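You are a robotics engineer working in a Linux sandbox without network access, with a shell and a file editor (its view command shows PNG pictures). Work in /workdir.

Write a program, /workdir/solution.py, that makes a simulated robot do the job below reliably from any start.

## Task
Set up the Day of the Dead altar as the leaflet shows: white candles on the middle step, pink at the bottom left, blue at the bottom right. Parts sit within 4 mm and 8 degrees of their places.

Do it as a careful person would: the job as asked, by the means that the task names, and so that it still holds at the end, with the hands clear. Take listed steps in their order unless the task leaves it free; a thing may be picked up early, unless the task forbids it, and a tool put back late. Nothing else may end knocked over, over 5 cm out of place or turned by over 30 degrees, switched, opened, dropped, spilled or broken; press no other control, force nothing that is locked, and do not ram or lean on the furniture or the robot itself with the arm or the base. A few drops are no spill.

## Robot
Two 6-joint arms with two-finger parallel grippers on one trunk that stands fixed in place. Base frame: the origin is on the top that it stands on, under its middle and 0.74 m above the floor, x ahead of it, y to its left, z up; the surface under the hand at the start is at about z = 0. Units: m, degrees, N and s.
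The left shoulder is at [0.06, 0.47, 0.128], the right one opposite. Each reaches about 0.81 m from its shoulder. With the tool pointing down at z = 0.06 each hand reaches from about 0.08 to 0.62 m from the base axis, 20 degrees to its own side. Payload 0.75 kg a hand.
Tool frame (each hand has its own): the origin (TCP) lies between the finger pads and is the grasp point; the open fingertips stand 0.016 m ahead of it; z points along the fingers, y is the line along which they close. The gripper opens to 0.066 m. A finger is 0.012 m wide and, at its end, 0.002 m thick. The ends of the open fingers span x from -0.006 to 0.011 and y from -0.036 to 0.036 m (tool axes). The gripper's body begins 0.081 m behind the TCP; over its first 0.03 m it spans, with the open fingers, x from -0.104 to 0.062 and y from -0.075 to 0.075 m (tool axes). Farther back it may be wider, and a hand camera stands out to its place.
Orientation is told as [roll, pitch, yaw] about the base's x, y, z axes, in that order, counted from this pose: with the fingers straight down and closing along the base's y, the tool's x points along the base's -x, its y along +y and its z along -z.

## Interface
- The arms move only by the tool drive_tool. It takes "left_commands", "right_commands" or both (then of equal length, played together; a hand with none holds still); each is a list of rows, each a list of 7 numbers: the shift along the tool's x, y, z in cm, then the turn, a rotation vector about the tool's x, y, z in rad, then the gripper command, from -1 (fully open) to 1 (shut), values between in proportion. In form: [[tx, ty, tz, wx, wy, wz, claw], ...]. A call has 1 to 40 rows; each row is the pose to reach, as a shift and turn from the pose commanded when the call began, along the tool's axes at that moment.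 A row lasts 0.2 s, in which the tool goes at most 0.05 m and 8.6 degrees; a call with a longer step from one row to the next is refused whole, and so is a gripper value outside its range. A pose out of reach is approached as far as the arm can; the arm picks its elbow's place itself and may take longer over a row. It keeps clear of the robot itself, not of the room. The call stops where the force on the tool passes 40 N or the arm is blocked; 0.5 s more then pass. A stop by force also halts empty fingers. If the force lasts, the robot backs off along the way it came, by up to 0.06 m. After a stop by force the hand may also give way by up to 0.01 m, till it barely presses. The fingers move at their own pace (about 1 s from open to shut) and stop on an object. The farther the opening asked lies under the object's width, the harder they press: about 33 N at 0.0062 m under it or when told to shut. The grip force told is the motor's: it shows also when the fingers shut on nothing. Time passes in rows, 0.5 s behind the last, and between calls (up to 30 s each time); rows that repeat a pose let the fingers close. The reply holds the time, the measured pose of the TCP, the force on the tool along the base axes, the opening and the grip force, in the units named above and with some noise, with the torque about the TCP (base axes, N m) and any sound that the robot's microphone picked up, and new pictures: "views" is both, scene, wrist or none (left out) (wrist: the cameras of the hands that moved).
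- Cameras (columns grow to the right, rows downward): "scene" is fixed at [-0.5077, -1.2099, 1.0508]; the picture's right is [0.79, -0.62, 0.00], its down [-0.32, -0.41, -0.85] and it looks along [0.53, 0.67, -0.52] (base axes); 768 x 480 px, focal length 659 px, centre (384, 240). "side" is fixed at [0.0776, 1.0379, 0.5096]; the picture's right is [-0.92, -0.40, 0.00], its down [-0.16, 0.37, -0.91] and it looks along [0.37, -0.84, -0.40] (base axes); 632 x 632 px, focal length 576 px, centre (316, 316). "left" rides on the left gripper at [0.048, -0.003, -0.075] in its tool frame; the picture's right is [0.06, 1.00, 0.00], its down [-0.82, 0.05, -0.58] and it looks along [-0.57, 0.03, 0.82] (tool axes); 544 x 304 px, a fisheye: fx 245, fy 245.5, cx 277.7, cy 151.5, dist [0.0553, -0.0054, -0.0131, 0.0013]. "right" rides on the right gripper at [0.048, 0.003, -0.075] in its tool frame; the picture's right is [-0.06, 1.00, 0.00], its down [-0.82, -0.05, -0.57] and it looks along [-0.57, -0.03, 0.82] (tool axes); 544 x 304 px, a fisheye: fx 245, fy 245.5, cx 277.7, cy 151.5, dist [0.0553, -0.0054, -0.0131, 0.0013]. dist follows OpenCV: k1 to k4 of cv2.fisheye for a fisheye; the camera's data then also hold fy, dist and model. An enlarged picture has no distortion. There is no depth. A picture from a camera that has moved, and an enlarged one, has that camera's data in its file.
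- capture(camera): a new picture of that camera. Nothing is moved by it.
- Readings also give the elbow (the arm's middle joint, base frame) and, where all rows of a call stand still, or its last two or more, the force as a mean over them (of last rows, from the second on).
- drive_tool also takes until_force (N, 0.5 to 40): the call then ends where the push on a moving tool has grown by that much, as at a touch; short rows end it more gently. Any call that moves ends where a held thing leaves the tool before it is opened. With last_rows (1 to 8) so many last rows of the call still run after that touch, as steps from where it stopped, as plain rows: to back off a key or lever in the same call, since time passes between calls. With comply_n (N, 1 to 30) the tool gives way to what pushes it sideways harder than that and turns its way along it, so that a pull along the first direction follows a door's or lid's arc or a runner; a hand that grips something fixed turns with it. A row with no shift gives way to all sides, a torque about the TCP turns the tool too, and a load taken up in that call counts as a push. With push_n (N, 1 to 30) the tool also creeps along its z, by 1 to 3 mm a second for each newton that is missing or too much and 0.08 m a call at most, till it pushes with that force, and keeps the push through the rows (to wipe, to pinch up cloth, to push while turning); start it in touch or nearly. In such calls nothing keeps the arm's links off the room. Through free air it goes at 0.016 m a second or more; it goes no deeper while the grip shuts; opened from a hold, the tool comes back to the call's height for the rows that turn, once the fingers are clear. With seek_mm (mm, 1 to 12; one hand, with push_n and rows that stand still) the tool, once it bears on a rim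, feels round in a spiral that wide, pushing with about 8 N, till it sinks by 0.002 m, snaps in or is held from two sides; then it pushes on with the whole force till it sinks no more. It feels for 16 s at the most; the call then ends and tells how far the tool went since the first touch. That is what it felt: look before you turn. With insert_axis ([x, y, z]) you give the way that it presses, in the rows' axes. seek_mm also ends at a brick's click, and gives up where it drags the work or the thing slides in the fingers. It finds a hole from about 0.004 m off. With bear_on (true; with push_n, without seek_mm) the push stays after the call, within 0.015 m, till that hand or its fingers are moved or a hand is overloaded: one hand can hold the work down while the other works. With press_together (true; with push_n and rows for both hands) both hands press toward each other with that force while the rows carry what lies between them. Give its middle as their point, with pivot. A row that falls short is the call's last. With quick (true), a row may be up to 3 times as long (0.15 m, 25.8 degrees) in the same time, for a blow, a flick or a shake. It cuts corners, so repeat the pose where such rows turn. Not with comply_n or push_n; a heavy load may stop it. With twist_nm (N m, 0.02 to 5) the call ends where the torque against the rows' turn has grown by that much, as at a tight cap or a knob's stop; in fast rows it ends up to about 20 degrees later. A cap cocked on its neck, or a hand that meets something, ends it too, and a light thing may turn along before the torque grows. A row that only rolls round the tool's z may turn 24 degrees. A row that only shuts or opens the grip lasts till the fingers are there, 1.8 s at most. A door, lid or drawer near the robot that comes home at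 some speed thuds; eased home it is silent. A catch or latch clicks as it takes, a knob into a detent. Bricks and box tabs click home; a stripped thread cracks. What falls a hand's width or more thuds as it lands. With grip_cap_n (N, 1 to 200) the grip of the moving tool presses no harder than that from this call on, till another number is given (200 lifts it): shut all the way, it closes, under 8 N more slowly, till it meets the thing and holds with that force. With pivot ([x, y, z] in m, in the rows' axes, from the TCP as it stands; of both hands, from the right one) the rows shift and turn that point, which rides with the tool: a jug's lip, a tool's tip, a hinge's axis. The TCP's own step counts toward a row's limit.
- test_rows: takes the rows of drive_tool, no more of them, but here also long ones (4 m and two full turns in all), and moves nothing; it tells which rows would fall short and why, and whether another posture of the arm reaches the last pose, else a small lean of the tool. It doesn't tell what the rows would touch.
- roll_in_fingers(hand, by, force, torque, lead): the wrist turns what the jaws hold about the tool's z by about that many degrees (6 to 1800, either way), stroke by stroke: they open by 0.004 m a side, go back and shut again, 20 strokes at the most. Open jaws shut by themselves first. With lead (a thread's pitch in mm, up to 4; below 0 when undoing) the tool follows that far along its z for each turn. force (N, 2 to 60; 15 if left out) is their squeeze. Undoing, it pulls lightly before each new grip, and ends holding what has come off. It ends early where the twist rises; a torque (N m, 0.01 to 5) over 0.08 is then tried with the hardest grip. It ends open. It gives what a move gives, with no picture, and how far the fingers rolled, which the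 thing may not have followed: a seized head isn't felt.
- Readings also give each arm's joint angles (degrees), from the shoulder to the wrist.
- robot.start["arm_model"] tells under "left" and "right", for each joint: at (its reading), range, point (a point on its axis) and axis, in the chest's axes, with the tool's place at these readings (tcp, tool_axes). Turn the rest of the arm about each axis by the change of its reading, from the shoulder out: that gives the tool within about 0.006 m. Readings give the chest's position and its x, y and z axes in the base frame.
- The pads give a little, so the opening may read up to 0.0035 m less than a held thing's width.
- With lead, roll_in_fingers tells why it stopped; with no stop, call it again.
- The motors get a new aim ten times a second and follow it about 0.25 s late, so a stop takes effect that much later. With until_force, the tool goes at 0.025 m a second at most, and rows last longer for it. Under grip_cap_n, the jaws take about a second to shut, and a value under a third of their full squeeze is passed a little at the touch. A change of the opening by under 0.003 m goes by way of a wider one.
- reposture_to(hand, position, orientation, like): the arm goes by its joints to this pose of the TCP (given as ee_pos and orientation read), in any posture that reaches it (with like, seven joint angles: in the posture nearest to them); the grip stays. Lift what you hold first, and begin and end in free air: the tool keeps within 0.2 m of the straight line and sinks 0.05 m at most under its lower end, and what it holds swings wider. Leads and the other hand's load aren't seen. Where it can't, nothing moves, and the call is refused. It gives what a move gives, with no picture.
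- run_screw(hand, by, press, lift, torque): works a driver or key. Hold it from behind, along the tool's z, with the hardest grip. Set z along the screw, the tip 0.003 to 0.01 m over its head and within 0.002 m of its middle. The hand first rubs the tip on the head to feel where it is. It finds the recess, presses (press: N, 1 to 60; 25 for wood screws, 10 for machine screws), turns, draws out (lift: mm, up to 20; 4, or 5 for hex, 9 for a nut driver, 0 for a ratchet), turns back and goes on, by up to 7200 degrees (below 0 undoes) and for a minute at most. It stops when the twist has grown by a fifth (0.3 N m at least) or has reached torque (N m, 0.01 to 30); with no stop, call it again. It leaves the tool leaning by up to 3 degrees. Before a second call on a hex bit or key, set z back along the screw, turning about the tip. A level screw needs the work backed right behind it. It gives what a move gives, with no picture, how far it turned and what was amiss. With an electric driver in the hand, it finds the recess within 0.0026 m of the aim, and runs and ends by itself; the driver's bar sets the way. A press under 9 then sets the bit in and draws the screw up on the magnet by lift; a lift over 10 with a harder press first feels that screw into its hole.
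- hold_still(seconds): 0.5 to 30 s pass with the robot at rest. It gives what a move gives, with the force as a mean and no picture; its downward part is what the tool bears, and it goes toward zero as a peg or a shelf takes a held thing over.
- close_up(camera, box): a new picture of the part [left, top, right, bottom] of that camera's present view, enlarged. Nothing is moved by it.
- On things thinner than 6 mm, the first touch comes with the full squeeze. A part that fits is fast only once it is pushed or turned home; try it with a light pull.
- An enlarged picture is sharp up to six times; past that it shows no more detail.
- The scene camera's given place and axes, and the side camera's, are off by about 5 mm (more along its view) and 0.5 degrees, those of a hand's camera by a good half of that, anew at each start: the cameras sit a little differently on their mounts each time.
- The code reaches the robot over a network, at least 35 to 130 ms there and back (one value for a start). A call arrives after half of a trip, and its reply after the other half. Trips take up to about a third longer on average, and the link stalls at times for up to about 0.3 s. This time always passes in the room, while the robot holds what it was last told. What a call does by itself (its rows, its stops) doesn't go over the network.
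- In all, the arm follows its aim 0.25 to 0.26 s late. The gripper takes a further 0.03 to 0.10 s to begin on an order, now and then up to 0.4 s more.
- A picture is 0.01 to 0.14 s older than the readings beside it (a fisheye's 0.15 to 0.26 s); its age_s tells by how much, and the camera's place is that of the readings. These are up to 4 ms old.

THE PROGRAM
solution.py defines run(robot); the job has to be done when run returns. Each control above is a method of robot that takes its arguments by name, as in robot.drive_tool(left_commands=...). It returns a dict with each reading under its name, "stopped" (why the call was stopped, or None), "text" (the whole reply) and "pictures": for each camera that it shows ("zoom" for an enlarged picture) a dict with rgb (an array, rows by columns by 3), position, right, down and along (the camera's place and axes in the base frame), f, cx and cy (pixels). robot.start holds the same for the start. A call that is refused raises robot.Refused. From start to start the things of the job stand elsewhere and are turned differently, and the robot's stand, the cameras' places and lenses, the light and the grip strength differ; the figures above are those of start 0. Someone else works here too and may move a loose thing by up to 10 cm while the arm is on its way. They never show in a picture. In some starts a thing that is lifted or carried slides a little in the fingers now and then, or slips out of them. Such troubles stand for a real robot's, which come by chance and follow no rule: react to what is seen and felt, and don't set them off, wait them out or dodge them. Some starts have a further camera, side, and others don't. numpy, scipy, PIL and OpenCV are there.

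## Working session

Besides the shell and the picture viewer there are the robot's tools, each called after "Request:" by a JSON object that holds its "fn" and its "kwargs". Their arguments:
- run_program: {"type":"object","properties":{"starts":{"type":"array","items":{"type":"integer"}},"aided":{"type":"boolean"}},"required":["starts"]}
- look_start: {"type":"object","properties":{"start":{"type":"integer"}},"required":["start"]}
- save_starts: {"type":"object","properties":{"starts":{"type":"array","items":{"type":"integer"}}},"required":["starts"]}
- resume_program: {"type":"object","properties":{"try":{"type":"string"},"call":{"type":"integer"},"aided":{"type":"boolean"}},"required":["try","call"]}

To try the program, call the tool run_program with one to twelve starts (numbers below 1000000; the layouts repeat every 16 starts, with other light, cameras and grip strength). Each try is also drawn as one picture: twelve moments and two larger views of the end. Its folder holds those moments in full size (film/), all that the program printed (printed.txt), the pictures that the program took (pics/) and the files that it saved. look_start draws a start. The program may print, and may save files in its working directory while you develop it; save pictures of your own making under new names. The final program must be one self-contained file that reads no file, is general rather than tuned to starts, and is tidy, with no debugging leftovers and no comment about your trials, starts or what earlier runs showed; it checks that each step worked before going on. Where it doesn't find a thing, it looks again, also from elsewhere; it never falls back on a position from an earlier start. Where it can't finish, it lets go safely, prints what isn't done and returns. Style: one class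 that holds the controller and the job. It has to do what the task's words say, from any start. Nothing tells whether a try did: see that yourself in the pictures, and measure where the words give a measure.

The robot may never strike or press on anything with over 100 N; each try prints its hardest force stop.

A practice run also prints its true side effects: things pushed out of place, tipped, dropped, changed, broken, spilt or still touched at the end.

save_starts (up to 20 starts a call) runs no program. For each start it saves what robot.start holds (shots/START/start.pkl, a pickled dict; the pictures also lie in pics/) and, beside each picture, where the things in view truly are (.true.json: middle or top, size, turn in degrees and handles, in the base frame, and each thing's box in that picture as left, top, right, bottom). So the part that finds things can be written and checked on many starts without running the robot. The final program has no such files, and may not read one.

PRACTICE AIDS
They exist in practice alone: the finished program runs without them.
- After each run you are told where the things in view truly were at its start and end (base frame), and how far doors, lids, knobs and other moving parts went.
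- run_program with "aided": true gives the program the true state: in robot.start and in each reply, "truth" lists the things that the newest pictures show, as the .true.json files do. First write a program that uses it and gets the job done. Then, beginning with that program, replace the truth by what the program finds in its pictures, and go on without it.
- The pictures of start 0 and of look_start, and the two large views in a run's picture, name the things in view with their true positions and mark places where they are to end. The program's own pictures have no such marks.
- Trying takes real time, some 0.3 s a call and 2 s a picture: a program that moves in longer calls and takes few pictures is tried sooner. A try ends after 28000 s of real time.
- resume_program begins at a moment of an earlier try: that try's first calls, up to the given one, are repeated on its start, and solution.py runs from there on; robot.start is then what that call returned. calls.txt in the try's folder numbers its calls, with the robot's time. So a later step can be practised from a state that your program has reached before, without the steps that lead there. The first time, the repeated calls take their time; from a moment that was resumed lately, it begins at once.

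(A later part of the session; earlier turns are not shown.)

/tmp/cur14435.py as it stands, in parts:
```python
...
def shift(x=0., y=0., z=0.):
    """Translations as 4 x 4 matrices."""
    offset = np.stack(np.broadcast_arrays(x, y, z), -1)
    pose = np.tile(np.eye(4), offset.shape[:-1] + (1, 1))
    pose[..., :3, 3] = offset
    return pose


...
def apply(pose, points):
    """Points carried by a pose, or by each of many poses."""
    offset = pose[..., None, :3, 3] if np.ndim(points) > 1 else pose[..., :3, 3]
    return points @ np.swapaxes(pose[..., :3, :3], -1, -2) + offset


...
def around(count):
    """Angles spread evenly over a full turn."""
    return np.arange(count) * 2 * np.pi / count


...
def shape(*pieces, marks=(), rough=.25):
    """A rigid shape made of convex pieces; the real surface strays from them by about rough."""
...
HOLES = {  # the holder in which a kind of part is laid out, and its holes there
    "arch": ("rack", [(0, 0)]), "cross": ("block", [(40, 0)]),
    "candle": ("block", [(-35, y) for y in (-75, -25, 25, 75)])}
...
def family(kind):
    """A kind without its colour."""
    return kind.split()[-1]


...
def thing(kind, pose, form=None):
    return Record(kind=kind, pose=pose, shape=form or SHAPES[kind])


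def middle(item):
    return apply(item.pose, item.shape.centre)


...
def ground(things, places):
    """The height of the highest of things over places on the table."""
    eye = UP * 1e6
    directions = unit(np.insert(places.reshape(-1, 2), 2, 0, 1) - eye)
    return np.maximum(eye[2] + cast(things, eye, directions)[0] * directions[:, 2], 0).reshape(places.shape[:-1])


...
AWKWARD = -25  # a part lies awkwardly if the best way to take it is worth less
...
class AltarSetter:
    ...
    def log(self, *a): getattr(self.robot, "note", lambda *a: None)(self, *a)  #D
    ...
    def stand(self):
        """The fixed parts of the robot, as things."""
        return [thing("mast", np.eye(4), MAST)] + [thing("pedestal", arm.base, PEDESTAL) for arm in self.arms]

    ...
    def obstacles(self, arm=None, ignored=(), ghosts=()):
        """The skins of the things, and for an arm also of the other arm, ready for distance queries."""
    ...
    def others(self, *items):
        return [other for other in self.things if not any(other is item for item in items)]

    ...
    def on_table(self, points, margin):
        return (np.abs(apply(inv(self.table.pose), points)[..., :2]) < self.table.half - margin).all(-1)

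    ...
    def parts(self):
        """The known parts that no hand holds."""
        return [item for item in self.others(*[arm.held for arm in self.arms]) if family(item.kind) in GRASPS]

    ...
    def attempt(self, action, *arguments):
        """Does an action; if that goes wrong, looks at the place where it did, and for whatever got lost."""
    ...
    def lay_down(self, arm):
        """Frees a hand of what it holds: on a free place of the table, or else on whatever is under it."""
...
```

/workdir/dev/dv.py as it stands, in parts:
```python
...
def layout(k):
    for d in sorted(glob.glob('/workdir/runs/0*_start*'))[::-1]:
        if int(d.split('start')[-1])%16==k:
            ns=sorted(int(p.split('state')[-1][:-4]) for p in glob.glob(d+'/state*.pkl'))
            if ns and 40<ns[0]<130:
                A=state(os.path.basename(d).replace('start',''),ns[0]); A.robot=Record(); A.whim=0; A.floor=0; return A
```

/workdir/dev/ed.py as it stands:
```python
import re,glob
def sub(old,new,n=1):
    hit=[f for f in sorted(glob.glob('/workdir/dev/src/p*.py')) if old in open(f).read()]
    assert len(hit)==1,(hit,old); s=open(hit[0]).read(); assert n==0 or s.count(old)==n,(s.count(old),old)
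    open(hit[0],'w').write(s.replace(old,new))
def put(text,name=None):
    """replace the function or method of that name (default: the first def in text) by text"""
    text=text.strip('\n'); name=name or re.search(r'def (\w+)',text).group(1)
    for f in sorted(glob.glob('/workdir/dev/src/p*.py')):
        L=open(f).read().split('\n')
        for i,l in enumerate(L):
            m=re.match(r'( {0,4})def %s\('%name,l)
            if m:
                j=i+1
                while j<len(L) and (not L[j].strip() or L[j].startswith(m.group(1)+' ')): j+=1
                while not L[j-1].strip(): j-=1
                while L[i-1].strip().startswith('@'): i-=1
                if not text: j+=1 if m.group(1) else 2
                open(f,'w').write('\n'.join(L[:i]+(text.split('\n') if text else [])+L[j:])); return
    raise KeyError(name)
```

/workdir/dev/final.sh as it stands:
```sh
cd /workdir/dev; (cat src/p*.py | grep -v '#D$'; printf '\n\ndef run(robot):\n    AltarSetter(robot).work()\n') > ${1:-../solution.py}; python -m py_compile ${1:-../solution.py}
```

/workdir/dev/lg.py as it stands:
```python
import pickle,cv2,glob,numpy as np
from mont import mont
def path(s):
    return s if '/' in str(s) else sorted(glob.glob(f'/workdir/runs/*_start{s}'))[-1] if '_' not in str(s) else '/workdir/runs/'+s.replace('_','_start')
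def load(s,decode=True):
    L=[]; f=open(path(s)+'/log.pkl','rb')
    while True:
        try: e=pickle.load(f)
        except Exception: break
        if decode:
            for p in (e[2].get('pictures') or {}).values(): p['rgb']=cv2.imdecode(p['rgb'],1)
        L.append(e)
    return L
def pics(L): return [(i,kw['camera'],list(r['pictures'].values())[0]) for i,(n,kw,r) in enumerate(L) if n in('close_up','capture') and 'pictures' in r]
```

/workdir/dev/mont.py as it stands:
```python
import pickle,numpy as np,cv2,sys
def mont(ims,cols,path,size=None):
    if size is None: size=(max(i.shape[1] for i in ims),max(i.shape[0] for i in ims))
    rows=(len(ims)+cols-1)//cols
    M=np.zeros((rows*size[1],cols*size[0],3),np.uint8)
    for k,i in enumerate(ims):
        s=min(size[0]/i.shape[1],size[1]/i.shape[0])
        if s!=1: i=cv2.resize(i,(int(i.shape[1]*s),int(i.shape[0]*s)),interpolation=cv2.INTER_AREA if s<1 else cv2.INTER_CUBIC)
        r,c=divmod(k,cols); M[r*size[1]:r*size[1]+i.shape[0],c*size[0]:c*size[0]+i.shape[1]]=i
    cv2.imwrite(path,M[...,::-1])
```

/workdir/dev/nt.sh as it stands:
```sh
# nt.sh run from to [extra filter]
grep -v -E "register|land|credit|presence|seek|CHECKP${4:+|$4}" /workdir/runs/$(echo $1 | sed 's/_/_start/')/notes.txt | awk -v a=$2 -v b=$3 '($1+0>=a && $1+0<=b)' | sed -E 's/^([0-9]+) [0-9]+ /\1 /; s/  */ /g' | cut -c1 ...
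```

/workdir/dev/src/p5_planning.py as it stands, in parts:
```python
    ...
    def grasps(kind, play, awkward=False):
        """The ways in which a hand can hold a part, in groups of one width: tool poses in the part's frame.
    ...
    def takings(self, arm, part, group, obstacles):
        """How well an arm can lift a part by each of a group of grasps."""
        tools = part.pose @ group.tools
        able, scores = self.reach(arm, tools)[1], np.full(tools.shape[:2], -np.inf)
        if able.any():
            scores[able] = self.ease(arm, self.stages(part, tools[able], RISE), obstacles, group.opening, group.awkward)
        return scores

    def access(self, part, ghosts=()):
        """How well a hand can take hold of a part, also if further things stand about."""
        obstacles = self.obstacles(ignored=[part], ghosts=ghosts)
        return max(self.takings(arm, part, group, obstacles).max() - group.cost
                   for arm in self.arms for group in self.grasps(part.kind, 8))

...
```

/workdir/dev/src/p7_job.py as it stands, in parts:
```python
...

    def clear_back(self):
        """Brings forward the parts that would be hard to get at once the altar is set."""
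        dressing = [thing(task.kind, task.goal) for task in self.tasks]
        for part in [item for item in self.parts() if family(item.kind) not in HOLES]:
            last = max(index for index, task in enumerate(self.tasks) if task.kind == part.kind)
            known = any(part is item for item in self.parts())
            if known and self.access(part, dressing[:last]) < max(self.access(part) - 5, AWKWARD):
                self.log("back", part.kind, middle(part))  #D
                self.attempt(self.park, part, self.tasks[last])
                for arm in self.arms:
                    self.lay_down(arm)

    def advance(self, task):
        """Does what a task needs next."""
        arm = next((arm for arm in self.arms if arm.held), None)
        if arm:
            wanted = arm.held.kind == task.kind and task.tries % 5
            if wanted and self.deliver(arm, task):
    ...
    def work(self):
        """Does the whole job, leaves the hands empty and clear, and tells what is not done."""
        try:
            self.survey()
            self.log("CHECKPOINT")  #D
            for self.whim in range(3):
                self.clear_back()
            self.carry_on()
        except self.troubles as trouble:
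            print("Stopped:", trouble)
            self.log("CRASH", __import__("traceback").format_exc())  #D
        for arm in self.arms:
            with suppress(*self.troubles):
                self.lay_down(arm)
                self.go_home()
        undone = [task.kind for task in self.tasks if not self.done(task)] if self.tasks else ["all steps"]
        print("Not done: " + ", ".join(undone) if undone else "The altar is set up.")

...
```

Request:
{"fn": "run_program", "kwargs": {"starts": [107,123,139,116,132,112,119,114], "aided": true}}

```text
start 107: the program ran to its end; ended at 346 s after 103 calls; force stops 0; side effects: none; picture: runs/042_start107/film.png
truly, at the start (base frame, m): wooden cross middle [0.484, -0.236, 0.084], turned -91.0 degrees; clay candlestick middle [0.358, 0.522, 0.022], turned 120.0 degrees; altar candle middle [0.41, -0.16, 0.052], turned -91.0 degrees; clay candlestick middle [0.347, 0.287, 0.022], turned 146.0 degrees; altar candle middle [0.408, -0.26, 0.052], turned -91.0 degrees; clay candlestick middle [0.349, 0.405, 0.022], turned -55.0 degrees; altar candle middle [0.407, -0.31, 0.052], turned -91.0 degrees; clay candlestick middle [0.145, 0.323, 0.022], turned -35.0 degrees; altar candle middle [0.409, -0.21, 0.052], turned -91.0 degrees; bud vase middle [0.239, 0.305, 0.029], turned 119.0 degrees; paper marigold middle [0.416, -0.416, 0.014], turned 89.0 degrees; bud vase middle [0.448, 0.445, 0.029], turned 0.0 degrees; paper marigold middle [0.601, -0.22, 0.014], turned -165.0 degrees; cane arch middle [0.532, 0.433, 0.117], turned -88.0 degrees; vine ring middle [0.447, 0.327, 0.008], turned -81.0 degrees; gourd bowl middle [0.2, -0.318, 0.021], turned 133.0 degrees
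truly, at the end (base frame, m): wooden cross middle [0.484, -0.236, 0.084], turned -91.0 degrees; clay candlestick middle [0.358, 0.522, 0.022], turned 120.0 degrees; altar candle middle [0.41, -0.16, 0.052], turned -91.0 degrees; clay candlestick middle [0.347, 0.287, 0.022], turned 146.0 degrees; altar candle middle [0.408, -0.26, 0.052], turned -91.0 degrees; clay candlestick middle [0.349, 0.405, 0.022], turned -55.0 degrees; altar candle middle [0.407, -0.31, 0.052], turned -91.0 degrees; clay candlestick middle [0.145, 0.323, 0.022], turned -35.0 degrees; altar candle middle [0.409, -0.21, 0.052], turned -91.0 degrees; bud vase middle [0.239, 0.305, 0.029], turned 119.0 degrees; paper marigold middle [0.416, -0.416, 0.014], turned 89.0 degrees; bud vase middle [0.448, 0.445, 0.029], turned 0.0 degrees; paper marigold middle [0.601, -0.22, 0.014], turned -165.0 degrees; cane arch middle [0.532, 0.433, 0.117], turned -88.0 degrees; vine ring middle [0.447, 0.327, 0.008], turned -81.0 degrees; gourd bowl middle [0.2, -0.318, 0.021], turned 133.0 degrees
Setback: the fingers missed the tamal
Not done: arch, cross, vase, vase, marigold, marigold, ring, bowl, candlestick, candlestick, candlestick, candlestick, white candle, white candle, pink candle, blue candle, plate, tamal
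real 632 cpu 139

start 123: the program ran to its end; ended at 258 s after 83 calls; force stops 0; side effects: none; picture: runs/042_start123/film.png
truly, at the start (base frame, m): wooden cross middle [0.484, -0.236, 0.084], turned -91.0 degrees; clay candlestick middle [0.358, 0.522, 0.022], turned 120.0 degrees; altar candle middle [0.41, -0.16, 0.052], turned -91.0 degrees; clay candlestick middle [0.347, 0.287, 0.022], turned 146.0 degrees; altar candle middle [0.408, -0.26, 0.052], turned -91.0 degrees; clay candlestick middle [0.349, 0.405, 0.022], turned -55.0 degrees; altar candle middle [0.407, -0.31, 0.052], turned -91.0 degrees; clay candlestick middle [0.145, 0.323, 0.022], turned -35.0 degrees; altar candle middle [0.409, -0.21, 0.052], turned -91.0 degrees; bud vase middle [0.239, 0.305, 0.029], turned 119.0 degrees; paper marigold middle [0.416, -0.416, 0.014], turned 89.0 degrees; bud vase middle [0.448, 0.445, 0.029], turned 0.0 degrees; paper marigold middle [0.601, -0.22, 0.014], turned -165.0 degrees; cane arch middle [0.532, 0.433, 0.117], turned -88.0 degrees; vine ring middle [0.447, 0.327, 0.008], turned -81.0 degrees; gourd bowl middle [0.2, -0.318, 0.021], turned 133.0 degrees
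truly, at the end (base frame, m): wooden cross middle [0.484, -0.236, 0.084], turned -91.0 degrees; clay candlestick middle [0.358, 0.522, 0.022], turned 120.0 degrees; altar candle middle [0.41, -0.16, 0.052], turned -91.0 degrees; clay candlestick middle [0.347, 0.287, 0.022], turned 146.0 degrees; altar candle middle [0.408, -0.26, 0.052], turned -91.0 degrees; clay candlestick middle [0.349, 0.405, 0.022], turned -55.0 degrees; altar candle middle [0.407, -0.31, 0.052], turned -91.0 degrees; clay candlestick middle [0.145, 0.323, 0.022], turned -35.0 degrees; altar candle middle [0.409, -0.21, 0.052], turned -91.0 degrees; bud vase middle [0.239, 0.305, 0.029], turned 119.0 degrees; paper marigold middle [0.416, -0.416, 0.014], turned 89.0 degrees; bud vase middle [0.448, 0.445, 0.029], turned 0.0 degrees; paper marigold middle [0.601, -0.22, 0.014], turned -165.0 degrees; cane arch middle [0.532, 0.433, 0.117], turned -88.0 degrees; vine ring middle [0.447, 0.327, 0.008], turned -81.0 degrees; gourd bowl middle [0.2, -0.318, 0.021], turned 133.0 degrees
Not done: arch, cross, vase, vase, marigold, marigold, ring, bowl, candlestick, candlestick, candlestick, candlestick, white candle, white candle, pink candle, blue candle, plate, tamal
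real 575 cpu 137

start 139: the program ran to its end; ended at 410 s after 122 calls; force stops 0; side effects: none; picture: runs/042_start139/film.png
truly, at the start (base frame, m): wooden cross middle [0.484, -0.236, 0.084], turned -91.0 degrees; clay candlestick middle [0.358, 0.522, 0.022], turned 120.0 degrees; altar candle middle [0.41, -0.16, 0.052], turned -91.0 degrees; clay candlestick middle [0.347, 0.287, 0.022], turned 146.0 degrees; altar candle middle [0.408, -0.26, 0.052], turned -91.0 degrees; clay candlestick middle [0.349, 0.405, 0.022], turned -55.0 degrees; altar candle middle [0.407, -0.31, 0.052], turned -91.0 degrees; clay candlestick middle [0.145, 0.323, 0.022], turned -35.0 degrees; altar candle middle [0.409, -0.21, 0.052], turned -91.0 degrees; bud vase middle [0.239, 0.305, 0.029], turned 119.0 degrees; paper marigold middle [0.416, -0.416, 0.014], turned 89.0 degrees; bud vase middle [0.448, 0.445, 0.029], turned 0.0 degrees; paper marigold middle [0.601, -0.22, 0.014], turned -165.0 degrees; cane arch middle [0.532, 0.433, 0.117], turned -88.0 degrees; vine ring middle [0.447, 0.327, 0.008], turned -81.0 degrees; gourd bowl middle [0.2, -0.318, 0.021], turned 133.0 degrees
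truly, at the end (base frame, m): wooden cross middle [0.484, -0.236, 0.084], turned -91.0 degrees; clay candlestick middle [0.358, 0.522, 0.022], turned 120.0 degrees; altar candle middle [0.41, -0.16, 0.052], turned -91.0 degrees; clay candlestick middle [0.347, 0.287, 0.022], turned 146.0 degrees; altar candle middle [0.408, -0.26, 0.052], turned -91.0 degrees; clay candlestick middle [0.349, 0.405, 0.022], turned -55.0 degrees; altar candle middle [0.407, -0.31, 0.052], turned -91.0 degrees; clay candlestick middle [0.145, 0.323, 0.022], turned -35.0 degrees; altar candle middle [0.409, -0.21, 0.052], turned -91.0 degrees; bud vase middle [0.239, 0.305, 0.029], turned 119.0 degrees; paper marigold middle [0.416, -0.416, 0.014], turned 89.0 degrees; bud vase middle [0.448, 0.445, 0.029], turned 0.0 degrees; paper marigold middle [0.601, -0.22, 0.014], turned -165.0 degrees; cane arch middle [0.532, 0.433, 0.117], turned -88.0 degrees; vine ring middle [0.447, 0.327, 0.008], turned -81.0 degrees; gourd bowl middle [0.2, -0.318, 0.021], turned 133.0 degrees
Setback: the fingers missed the tamal
Setback: the left arm stopped: the tamal slipped out
Not done: arch, cross, vase, vase, marigold, marigold, ring, bowl, candlestick, candlestick, candlestick, candlestick, white candle, white candle, pink candle, blue candle, plate, tamal
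real 668 cpu 144

start 116: the program ran to its end; ended at 312 s after 100 calls; force stops 0; side effects: none; picture: runs/042_start116/film.png
truly, at the start (base frame, m): wooden cross middle [0.495, -0.205, 0.084], turned -90.0 degrees; clay candlestick middle [0.205, 0.113, 0.022], turned 23.0 degrees; altar candle middle [0.42, -0.129, 0.052], turned -90.0 degrees; clay candlestick middle [0.323, 0.311, 0.022], turned 143.0 degrees; altar candle middle [0.42, -0.23, 0.052], turned -90.0 degrees; clay candlestick middle [0.401, 0.477, 0.022], turned -180.0 degrees; altar candle middle [0.42, -0.28, 0.052], turned -90.0 degrees; clay candlestick middle [0.423, 0.613, 0.022], turned -80.0 degrees; altar candle middle [0.42, -0.18, 0.052], turned -90.0 degrees; bud vase middle [0.292, 0.506, 0.029], turned 89.0 degrees; paper marigold middle [0.446, -0.094, 0.032], turned -150.0 degrees; bud vase middle [0.189, 0.266, 0.029], turned -115.0 degrees; paper marigold middle [0.489, -0.397, 0.014], turned 54.0 degrees; cane arch middle [0.516, 0.443, 0.117], turned -94.0 degrees; vine ring middle [0.326, 0.605, 0.008], turned -36.0 degrees; gourd bowl middle [0.311, -0.339, 0.021], turned -114.0 degrees
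truly, at the end (base frame, m): wooden cross middle [0.495, -0.205, 0.084], turned -90.0 degrees; clay candlestick middle [0.205, 0.113, 0.022], turned 23.0 degrees; altar candle middle [0.42, -0.129, 0.052], turned -90.0 degrees; clay candlestick middle [0.323, 0.311, 0.022], turned 143.0 degrees; altar candle middle [0.42, -0.23, 0.052], turned -90.0 degrees; clay candlestick middle [0.401, 0.477, 0.022], turned -180.0 degrees; altar candle middle [0.42, -0.28, 0.052], turned -90.0 degrees; clay candlestick middle [0.423, 0.613, 0.022], turned -80.0 degrees; altar candle middle [0.42, -0.18, 0.052], turned -90.0 degrees; bud vase middle [0.292, 0.506, 0.029], turned 89.0 degrees; paper marigold middle [0.078, 0.162, 0.013], turned -81.0 degrees; bud vase middle [0.189, 0.266, 0.029], turned -115.0 degrees; paper marigold middle [0.489, -0.397, 0.014], turned 54.0 degrees; cane arch middle [0.516, 0.443, 0.117], turned -94.0 degrees; vine ring middle [0.326, 0.605, 0.008], turned -36.0 degrees; gourd bowl middle [0.311, -0.339, 0.021], turned -114.0 degrees
Not done: arch, cross, vase, vase, marigold, marigold, ring, bowl, candlestick, candlestick, candlestick, candlestick, white candle, white candle, pink candle, blue candle, plate, tamal
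real 627 cpu 126

start 132: the program ran to its end; ended at 304 s after 100 calls; force stops 0; side effects: none; picture: runs/042_start132/film.png
truly, at the start (base frame, m): wooden cross middle [0.495, -0.205, 0.084], turned -90.0 degrees; clay candlestick middle [0.205, 0.113, 0.022], turned 23.0 degrees; altar candle middle [0.42, -0.129, 0.052], turned -90.0 degrees; clay candlestick middle [0.323, 0.311, 0.022], turned 143.0 degrees; altar candle middle [0.42, -0.23, 0.052], turned -90.0 degrees; clay candlestick middle [0.401, 0.477, 0.022], turned -180.0 degrees; altar candle middle [0.42, -0.28, 0.052], turned -90.0 degrees; clay candlestick middle [0.423, 0.613, 0.022], turned -80.0 degrees; altar candle middle [0.42, -0.18, 0.052], turned -90.0 degrees; bud vase middle [0.292, 0.506, 0.029], turned 89.0 degrees; paper marigold middle [0.446, -0.094, 0.032], turned -150.0 degrees; bud vase middle [0.189, 0.266, 0.029], turned -115.0 degrees; paper marigold middle [0.489, -0.397, 0.014], turned 54.0 degrees; cane arch middle [0.516, 0.443, 0.117], turned -94.0 degrees; vine ring middle [0.326, 0.605, 0.008], turned -36.0 degrees; gourd bowl middle [0.311, -0.339, 0.021], turned -114.0 degrees
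truly, at the end (base frame, m): wooden cross middle [0.495, -0.205, 0.084], turned -90.0 degrees; clay candlestick middle [0.205, 0.113, 0.022], turned 23.0 degrees; altar candle middle [0.42, -0.129, 0.052], turned -90.0 degrees; clay candlestick middle [0.323, 0.311, 0.022], turned 143.0 degrees; altar candle middle [0.42, -0.23, 0.052], turned -90.0 degrees; clay candlestick middle [0.401, 0.477, 0.022], turned -180.0 degrees; altar candle middle [0.42, -0.28, 0.052], turned -90.0 degrees; clay candlestick middle [0.423, 0.613, 0.022], turned -80.0 degrees; altar candle middle [0.42, -0.18, 0.052], turned -90.0 degrees; bud vase middle [0.292, 0.506, 0.029], turned 89.0 degrees; paper marigold middle [0.077, 0.157, 0.013], turned -88.0 degrees; bud vase middle [0.189, 0.266, 0.029], turned -115.0 degrees; paper marigold middle [0.489, -0.397, 0.014], turned 54.0 degrees; cane arch middle [0.516, 0.443, 0.117], turned -94.0 degrees; vine ring middle [0.326, 0.605, 0.008], turned -36.0 degrees; gourd bowl middle [0.311, -0.339, 0.021], turned -114.0 degrees
Not done: arch, cross, vase, vase, marigold, marigold, ring, bowl, candlestick, candlestick, candlestick, candlestick, white candle, white candle, pink candle, blue candle, plate, tamal
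real 623 cpu 128

start 112: the program ran to its end; ended at 251 s after 81 calls; force stops 0; side effects: none; picture: runs/042_start112/film.png
truly, at the start (base frame, m): wooden cross middle [0.46, -0.274, 0.084], turned -62.0 degrees; clay candlestick middle [0.356, 0.316, 0.022], turned 100.0 degrees; altar candle middle [0.359, -0.242, 0.052], turned -62.0 degrees; clay candlestick middle [0.117, 0.228, 0.022], turned 128.0 degrees; altar candle middle [0.405, -0.331, 0.052], turned -62.0 degrees; clay candlestick middle [0.297, 0.457, 0.022], turned -173.0 degrees; altar candle middle [0.429, -0.375, 0.052], turned -62.0 degrees; clay candlestick middle [0.199, 0.293, 0.022], turned 178.0 degrees; altar candle middle [0.382, -0.287, 0.052], turned -62.0 degrees; bud vase middle [0.293, 0.538, 0.029], turned 17.0 degrees; paper marigold middle [0.536, -0.383, 0.013], turned 163.0 degrees; bud vase middle [0.407, 0.502, 0.029], turned -172.0 degrees; paper marigold middle [0.666, -0.046, 0.014], turned 90.0 degrees; cane arch middle [0.507, 0.428, 0.117], turned -91.0 degrees; vine ring middle [0.6, 0.125, 0.008], turned 144.0 degrees; gourd bowl middle [0.212, -0.315, 0.021], turned 22.0 degrees
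truly, at the end (base frame, m): wooden cross middle [0.46, -0.274, 0.084], turned -62.0 degrees; clay candlestick middle [0.356, 0.316, 0.022], turned 100.0 degrees; altar candle middle [0.359, -0.242, 0.052], turned -62.0 degrees; clay candlestick middle [0.117, 0.228, 0.022], turned 128.0 degrees; altar candle middle [0.405, -0.331, 0.052], turned -62.0 degrees; clay candlestick middle [0.297, 0.457, 0.022], turned -173.0 degrees; altar candle middle [0.429, -0.375, 0.052], turned -62.0 degrees; clay candlestick middle [0.199, 0.293, 0.022], turned 178.0 degrees; altar candle middle [0.382, -0.287, 0.052], turned -62.0 degrees; bud vase middle [0.293, 0.538, 0.029], turned 17.0 degrees; paper marigold middle [0.536, -0.383, 0.013], turned 163.0 degrees; bud vase middle [0.407, 0.502, 0.029], turned -172.0 degrees; paper marigold middle [0.126, 0.099, 0.013], turned 174.0 degrees; cane arch middle [0.507, 0.428, 0.117], turned -91.0 degrees; vine ring middle [0.6, 0.125, 0.008], turned 144.0 degrees; gourd bowl middle [0.212, -0.315, 0.021], turned 22.0 degrees
Not done: arch, cross, vase, vase, marigold, marigold, ring, bowl, candlestick, candlestick, candlestick, candlestick, white candle, white candle, pink candle, blue candle, plate, tamal
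real 537 cpu 110

start 119: the program ran to its end; ended at 259 s after 83 calls; force stops 0; side effects: none; picture: runs/042_start119/film.png
truly, at the start (base frame, m): wooden cross middle [0.552, -0.365, 0.084], turned -86.0 degrees; clay candlestick middle [0.146, 0.252, 0.022], turned 54.0 degrees; altar candle middle [0.473, -0.295, 0.052], turned -86.0 degrees; clay candlestick middle [0.148, 0.35, 0.022], turned -149.0 degrees; altar candle middle [0.479, -0.395, 0.052], turned -86.0 degrees; clay candlestick middle [0.276, 0.181, 0.022], turned 69.0 degrees; altar candle middle [0.482, -0.445, 0.052], turned -86.0 degrees; clay candlestick middle [0.406, 0.473, 0.022], turned -127.0 degrees; altar candle middle [0.476, -0.345, 0.052], turned -86.0 degrees; bud vase middle [0.062, 0.244, 0.029], turned 23.0 degrees; paper marigold middle [0.562, -0.196, 0.014], turned 176.0 degrees; bud vase middle [0.389, 0.191, 0.029], turned 52.0 degrees; paper marigold middle [0.364, -0.379, 0.014], turned 149.0 degrees; cane arch middle [0.523, 0.322, 0.117], turned -97.0 degrees; vine ring middle [0.641, -0.077, 0.008], turned 155.0 degrees; gourd bowl middle [0.251, -0.347, 0.021], turned -50.0 degrees
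truly, at the end (base frame, m): wooden cross middle [0.552, -0.365, 0.084], turned -86.0 degrees; clay candlestick middle [0.146, 0.252, 0.022], turned 54.0 degrees; altar candle middle [0.473, -0.295, 0.052], turned -86.0 degrees; clay candlestick middle [0.148, 0.35, 0.022], turned -149.0 degrees; altar candle middle [0.479, -0.395, 0.052], turned -86.0 degrees; clay candlestick middle [0.276, 0.181, 0.022], turned 69.0 degrees; altar candle middle [0.482, -0.445, 0.052], turned -86.0 degrees; clay candlestick middle [0.406, 0.473, 0.022], turned -127.0 degrees; altar candle middle [0.476, -0.345, 0.052], turned -86.0 degrees; bud vase middle [0.062, 0.244, 0.029], turned 23.0 degrees; paper marigold middle [0.562, -0.196, 0.014], turned 176.0 degrees; bud vase middle [0.389, 0.191, 0.029], turned 52.0 degrees; paper marigold middle [0.364, -0.379, 0.014], turned 149.0 degrees; cane arch middle [0.523, 0.322, 0.117], turned -97.0 degrees; vine ring middle [0.139, 0.0, 0.008], turned -103.0 degrees; gourd bowl middle [0.251, -0.347, 0.021], turned -50.0 degrees
Not done: arch, cross, vase, vase, marigold, marigold, ring, bowl, candlestick, candlestick, candlestick, candlestick, white candle, white candle, pink candle, blue candle, plate, tamal
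real 576 cpu 121

start 114: the program ran to its end; ended at 261 s after 82 calls; force stops 0; side effects: none; picture: runs/042_start114/film.png
truly, at the start (base frame, m): wooden cross middle [0.436, -0.225, 0.084], turned -96.0 degrees; clay candlestick middle [0.214, 0.284, 0.022], turned 3.0 degrees; altar candle middle [0.369, -0.142, 0.052], turned -96.0 degrees; clay candlestick middle [0.238, 0.353, 0.022], turned -23.0 degrees; altar candle middle [0.359, -0.242, 0.052], turned -96.0 degrees; clay candlestick middle [0.312, 0.321, 0.022], turned 145.0 degrees; altar candle middle [0.353, -0.291, 0.052], turned -96.0 degrees; clay candlestick middle [0.354, 0.577, 0.022], turned -152.0 degrees; altar candle middle [0.364, -0.192, 0.052], turned -96.0 degrees; bud vase middle [0.217, 0.536, 0.029], turned -39.0 degrees; paper marigold middle [0.681, -0.277, 0.014], turned 29.0 degrees; bud vase middle [0.349, 0.447, 0.029], turned -23.0 degrees; paper marigold middle [0.604, -0.12, 0.013], turned -16.0 degrees; cane arch middle [0.517, 0.442, 0.117], turned -92.0 degrees; vine ring middle [0.603, -0.001, 0.008], turned 13.0 degrees; gourd bowl middle [0.403, -0.479, 0.021], turned -24.0 degrees
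truly, at the end (base frame, m): wooden cross middle [0.436, -0.225, 0.084], turned -96.0 degrees; clay candlestick middle [0.214, 0.284, 0.022], turned 3.0 degrees; altar candle middle [0.369, -0.142, 0.052], turned -96.0 degrees; clay candlestick middle [0.238, 0.353, 0.022], turned -23.0 degrees; altar candle middle [0.359, -0.242, 0.052], turned -96.0 degrees; clay candlestick middle [0.312, 0.321, 0.022], turned 145.0 degrees; altar candle middle [0.353, -0.291, 0.052], turned -96.0 degrees; clay candlestick middle [0.354, 0.577, 0.022], turned -152.0 degrees; altar candle middle [0.364, -0.192, 0.052], turned -96.0 degrees; bud vase middle [0.217, 0.536, 0.029], turned -39.0 degrees; paper marigold middle [0.681, -0.277, 0.014], turned 29.0 degrees; bud vase middle [0.349, 0.447, 0.029], turned -23.0 degrees; paper marigold middle [0.604, -0.12, 0.013], turned -16.0 degrees; cane arch middle [0.517, 0.442, 0.117], turned -92.0 degrees; vine ring middle [0.122, 0.081, 0.008], turned 108.0 degrees; gourd bowl middle [0.403, -0.479, 0.021], turned -24.0 degrees
Not done: arch, cross, vase, vase, marigold, marigold, ring, bowl, candlestick, candlestick, candlestick, candlestick, white candle, white candle, pink candle, blue candle, plate, tamal
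real 589 cpu 125
```

```bash
cd /workdir/dev; cp final_v2.py ../solution.py; for d in /workdir/runs/042_*; do echo "== $d"; grep -E " back | move |TROUBLE|width|placed|lean|!!|CRASH|SEARCH" $d/notes.txt | sed -E 's/^([0-9]+) [0-9]+ /\1 /; s/  */ /g' | cut -c1-120; done
```

```text
== /workdir/runs/042_start107
59 back tamal [601.67 -3.53 11.58]
59 move tamal right -73.85 [601.67 -3.53 11.58] to [140. 60. -0.2] tilt 37.82 open 66
64 width 35.10 56
66 TROUBLE RuntimeError('the fingers missed the tamal') 
78 back tamal [614.49 5.69 12.36]
78 move tamal left -37.81 [614.49 5.69 12.36] to [120. 120. -0.2] tilt 46.67 open 66
83 width 49.50 50
99 placed 0.70 [ 1.01 1.52 -0.09] [-0. 0. -1.54] [0.7 0.73 0.73 0.74] tamal
== /workdir/runs/042_start112
59 back marigold [662.65 -41.43 13.12]
59 move marigold right -33.04 [662.65 -41.43 13.12] to [120. 46.82 4.6 ] tilt 123.33 open 17
64 width 7.60 9
77 placed 0.87 [ 2.57 0.13 -0.48] [-0.69 0.82 -8.2 ] [0.67 0.87] marigold
== /workdir/runs/042_start114
59 back ring [600.71 -1. 8.24]
59 move ring right -28.32 [600.71 -1. 8.24] to [120. 80. -1.1] tilt 36.67 open 28
64 width 12.00 12
78 placed 0.84 [-0.14 1.54 1.18] [-0.01 -0.03 0.21] [0.75 0.84 0.86 0.84] ring
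== /workdir/runs/042_start116
60 back marigold [445.76 -95.94 31.75]
60 move marigold right -34.27 [445.76 -95.94 31.75] to [ 26.82 160. 4.6 ] tilt 53.33 open 17
65 width 7.70 9
77 placed 0.84 [-1.3 0.52 -0.89] [-0.55 0.23 5.5 ] [0.84] marigold
77 back tamal [561.32 136.06 11.6 ]
77 move tamal left -40.68 [561.32 136.06 11.6 ] to [140. 20. -0.2] tilt 17.96 open 58
82 width 52.60 50
96 placed 0.74 [ 0.05 0.39 -0.05] [-0.01 -0. -2.18] [0.74 0.75 0.76 0.76] tamal
== /workdir/runs/042_start119
60 back ring [643.7 -75.94 8.22]
60 move ring right -22.82 [643.7 -75.94 8.22] to [140. 0. -1.1] tilt 36.67 open 28
65 width 11.60 12
69 lean 3.00
79 placed 0.78 [-1.12 0.01 1.55] [ 0.01 -0.03 -0.5 ] [0.65 0.78 0.8 0.83] ring
== /workdir/runs/042_start123
59 back tamal [601.85 -3.3 12.06]
59 move tamal right -72.35 [601.85 -3.3 12.06] to [140. 60. -0.2] tilt 37.82 open 66
64 width 58.30 56
79 placed 0.74 [-0.34 0.93 -0.04] [-0.01 0. -0.09] [0.74 0.74 0.73 0.73] tamal
== /workdir/runs/042_start132
59 back marigold [446.3 -96.58 30.6 ]
59 move marigold right -34.44 [446.3 -96.58 30.6 ] to [ 26.82 160. 4.6 ] tilt 53.33 open 17
64 width 7.60 9
68 lean 3.00
76 placed 0.83 [-1.44 -4.91 0.43] [ 1.51 0.01 -7.49] [0.55 0.83 0.84 0.83] marigold
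76 back tamal [561.97 135.85 11.04]
76 move tamal left -45.39 [561.97 135.85 11.04] to [140. 20. -0.2] tilt 17.96 open 58
81 width 51.80 50
96 placed 0.78 [-0.46 -0.23 -0.07] [-0. 0. -0.8] [0.78 0.74 0.74 0.75] tamal
== /workdir/runs/042_start139
59 back tamal [602.29 -3.87 11.05]
59 move tamal right -79.50 [602.29 -3.87 11.05] to [140. 60. -0.2] tilt 37.82 open 54
64 width 33.30 46
66 TROUBLE RuntimeError('the fingers missed the tamal') 
78 back tamal [604.91 0.43 11.24]
78 move tamal left -47.33 [604.91 0.43 11.24] to [140. 60. -0.2] tilt 41.03 open 58
83 width 51.10 50
85 TROUBLE RuntimeError('the left arm stopped: the tamal slipped out') 
98 back tamal [596.77 -5.38 12.42]
98 move tamal right -52.09 [596.77 -5.38 12.42] to [140. 20. -0.2] tilt 41.03 open 42
103 width 34.80 34
107 lean 3.00
118 placed 0.77 [-0.38 -2.52 0.17] [-0. 0. 2.79] [0.77 0.76 0.76 0.78] tamal
```

```bash
cd /workdir/dev; python - <<'E'
from ed import *
put('''
    def clear_back(self):
        """Brings forward the parts that are hard to get at, or would be once the altar is set."""
        dressing = [thing(task.kind, task.goal) for task in self.tasks]
        last = {task.kind: index for index, task in enumerate(self.tasks)}
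        for self.whim in (0, 1, 1, 2, 2, 3):
            behind = [part for part in self.parts() if family(part.kind) not in HOLES
                      and self.access(part, dressing[:last[part.kind]]) < max(self.access(part) - 5, AWKWARD)]
            if not behind:
                return
            for part in behind:
                if any(part is item for item in self.parts()):
                    self.log("back", part.kind, middle(part))  #D
                    self.attempt(self.park, part, self.tasks[last[part.kind]])
                    for arm in self.arms:
                        self.lay_down(arm)
''')
sub('''            for self.whim in range(3):
                self.clear_back()
''','''            self.clear_back()
''')
E
cat > amap4.py <<'E'
from dv import *
rng=np.random.default_rng(1)
for s in [int(a) for a in sys.argv[1:]]:
    A=layout(s); dressing=[thing(t.kind,t.goal) for t in A.tasks]; out=[]; all_things=list(A.things); N=0
    order={t.kind:i for i,t in reversed(list(enumerate(A.tasks)))}
    def acc(part,G,awk,enough):
        ob=A.obstacles(ignored=[part],ghosts=G); best=-np.inf
        for g in A.grasps(part.kind,8,awk):
            for arm in sorted(A.arms,key=lambda a:-a.side*middle(part)[1]):
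                best=max(best,A.takings(arm,part,g,ob).max()-g.cost)
                if best>enough: return best
        return best
    for part in [p for p in A.parts() if family(p.kind) not in HOLES]:
        A.things=all_things
        last=max(i for i,t in enumerate(A.tasks) if t.kind==part.kind)
        back=A.access(part,dressing[:last])<max(A.access(part)-5,AWKWARD)
        G=[] if back else dressing[:last]; p0=part.pose; bad=[]; n=0
        if not back: A.things=[t for t in all_things if order.get(t.kind,99)>=order[part.kind]]
        ob=A.obstacles(ignored=[part])
        for ang in around(12):
            d=rng.uniform(50,100)*np.array([np.cos(ang),np.sin(ang),0]); part.pose=shift(*d)@p0
            c=apply(part.pose,part.shape.skin[::3])
            if ob.query(c)[0].min()<6 or ground(A.others(part)+A.stand()[1:],c[:,:2]).max()>0 or not A.on_table(middle(part)[None],30).all(): continue
            n+=1
            if acc(part,G,False,-60)<-60:
                a=acc(part,G,True,-60)
                if a<-60: bad.append((*(int(a) for a in middle(part)[:2]),float(np.round(a))))
        part.pose=p0; N+=n
        if bad: out.append('%s%s %s of %d %s'%(part.kind,'*'*int(back),middle(part)[:2].round(),n,bad))
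    print(s,N,*out,sep=' | ',flush=True)
E
(timeout 1700 python - 0 1 2 3 4 5 6 7 < amap4.py > /tmp/am1.txt 2>&1) & timeout 1700 python - 8 9 10 11 12 13 14 15 < amap4.py > /tmp/am2.txt 2>&1; wait; cat /tmp/am1.txt /tmp/am2.txt
```

```text
0 | 112 | marigold* [663. -41.] of 12 [(726, -41, -inf), (706, -16, -inf), (703, 29, -inf), (726, -78, -inf)]
1 | 85
2 | 103 | ring* [601.  -1.] of 9 [(688, 0, -inf)]
3 | 88
4 | 92
5 | 85
6 | 89
7 | 99
8 | 86
9 | 91 | marigold [ 532. -109.] of 3 [(574, -36, -inf), (532, -30, -inf)]
10 | 102
11 | 97 | tamal* [602.  -4.] of 11 [(696, -3, -inf), (565, 59, -65.0), (545, -3, -inf), (540, -39, -inf)]
12 | 105
13 | 88 | marigold [618. -59.] of 7 [(706, -58, -80.0)]
14 | 103
15 | 103 | candlestick* [614.  74.] of 12 [(549, 36, -83.0), (697, 25, -inf)]
```

```bash
cd /workdir/dev; sh final.sh; cp ../solution.py final_v3.py; awk 'length>120' ../solution.py; grep -n -E "#D|self\.log|open\(|pickle|truth" ../solution.py; python -m pyflakes ../solution.py 2>&1 | head; diff final_v2.py final_v3.py | grep '^>' | wc -l; sed -n '/def transfer/,/return best/p' ../solution.py
```

```text
python3.13: No module named pyflakes
59
    def transfer(self, part, task, detour=-np.inf):
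        """The best arm, grasp and tool pose to take a part to a goal. A change of grip on the way is worth detour."""
        obstacles, best = self.obstacles(ignored=[part]), Record(score=-np.inf, direct=False)
        awkward = self.access(part) < AWKWARD
        task = Record(goal=shift(z=2.5 * awkward) @ task.goal, depth=task.depth)  # a low grip lets go a little early
        for group in self.grasps(part.kind, 16, awkward) + self.grasps(part.kind, 8, awkward):
            for arm in self.arms if best.score < -20 - group.cost else ():
                take = self.takings(arm, part, group, obstacles)
                usable = np.isfinite(take.max(0))
                if usable.any():
                    take, tools = take[:, usable], group.tools[:, usable]
                    places, leave = self.settings(arm, part, task, tools, group.opening)
                    scores = (take.max(0) + np.maximum(leave.max(0), detour) - group.cost
                              + self.random.normal(0, self.whim, usable.sum()))
                    if scores.max() > best.score:
                        index = scores.argmax()
                        best = Record(score=scores.max(), part=part, arm=arm, group=group,
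                                      grip=inv(tools[take[:, index].argmax(), index]),
                                      place=places[leave[:, index].argmax(), index],
                                      direct=leave[:, index].max() > detour)
        return best
```

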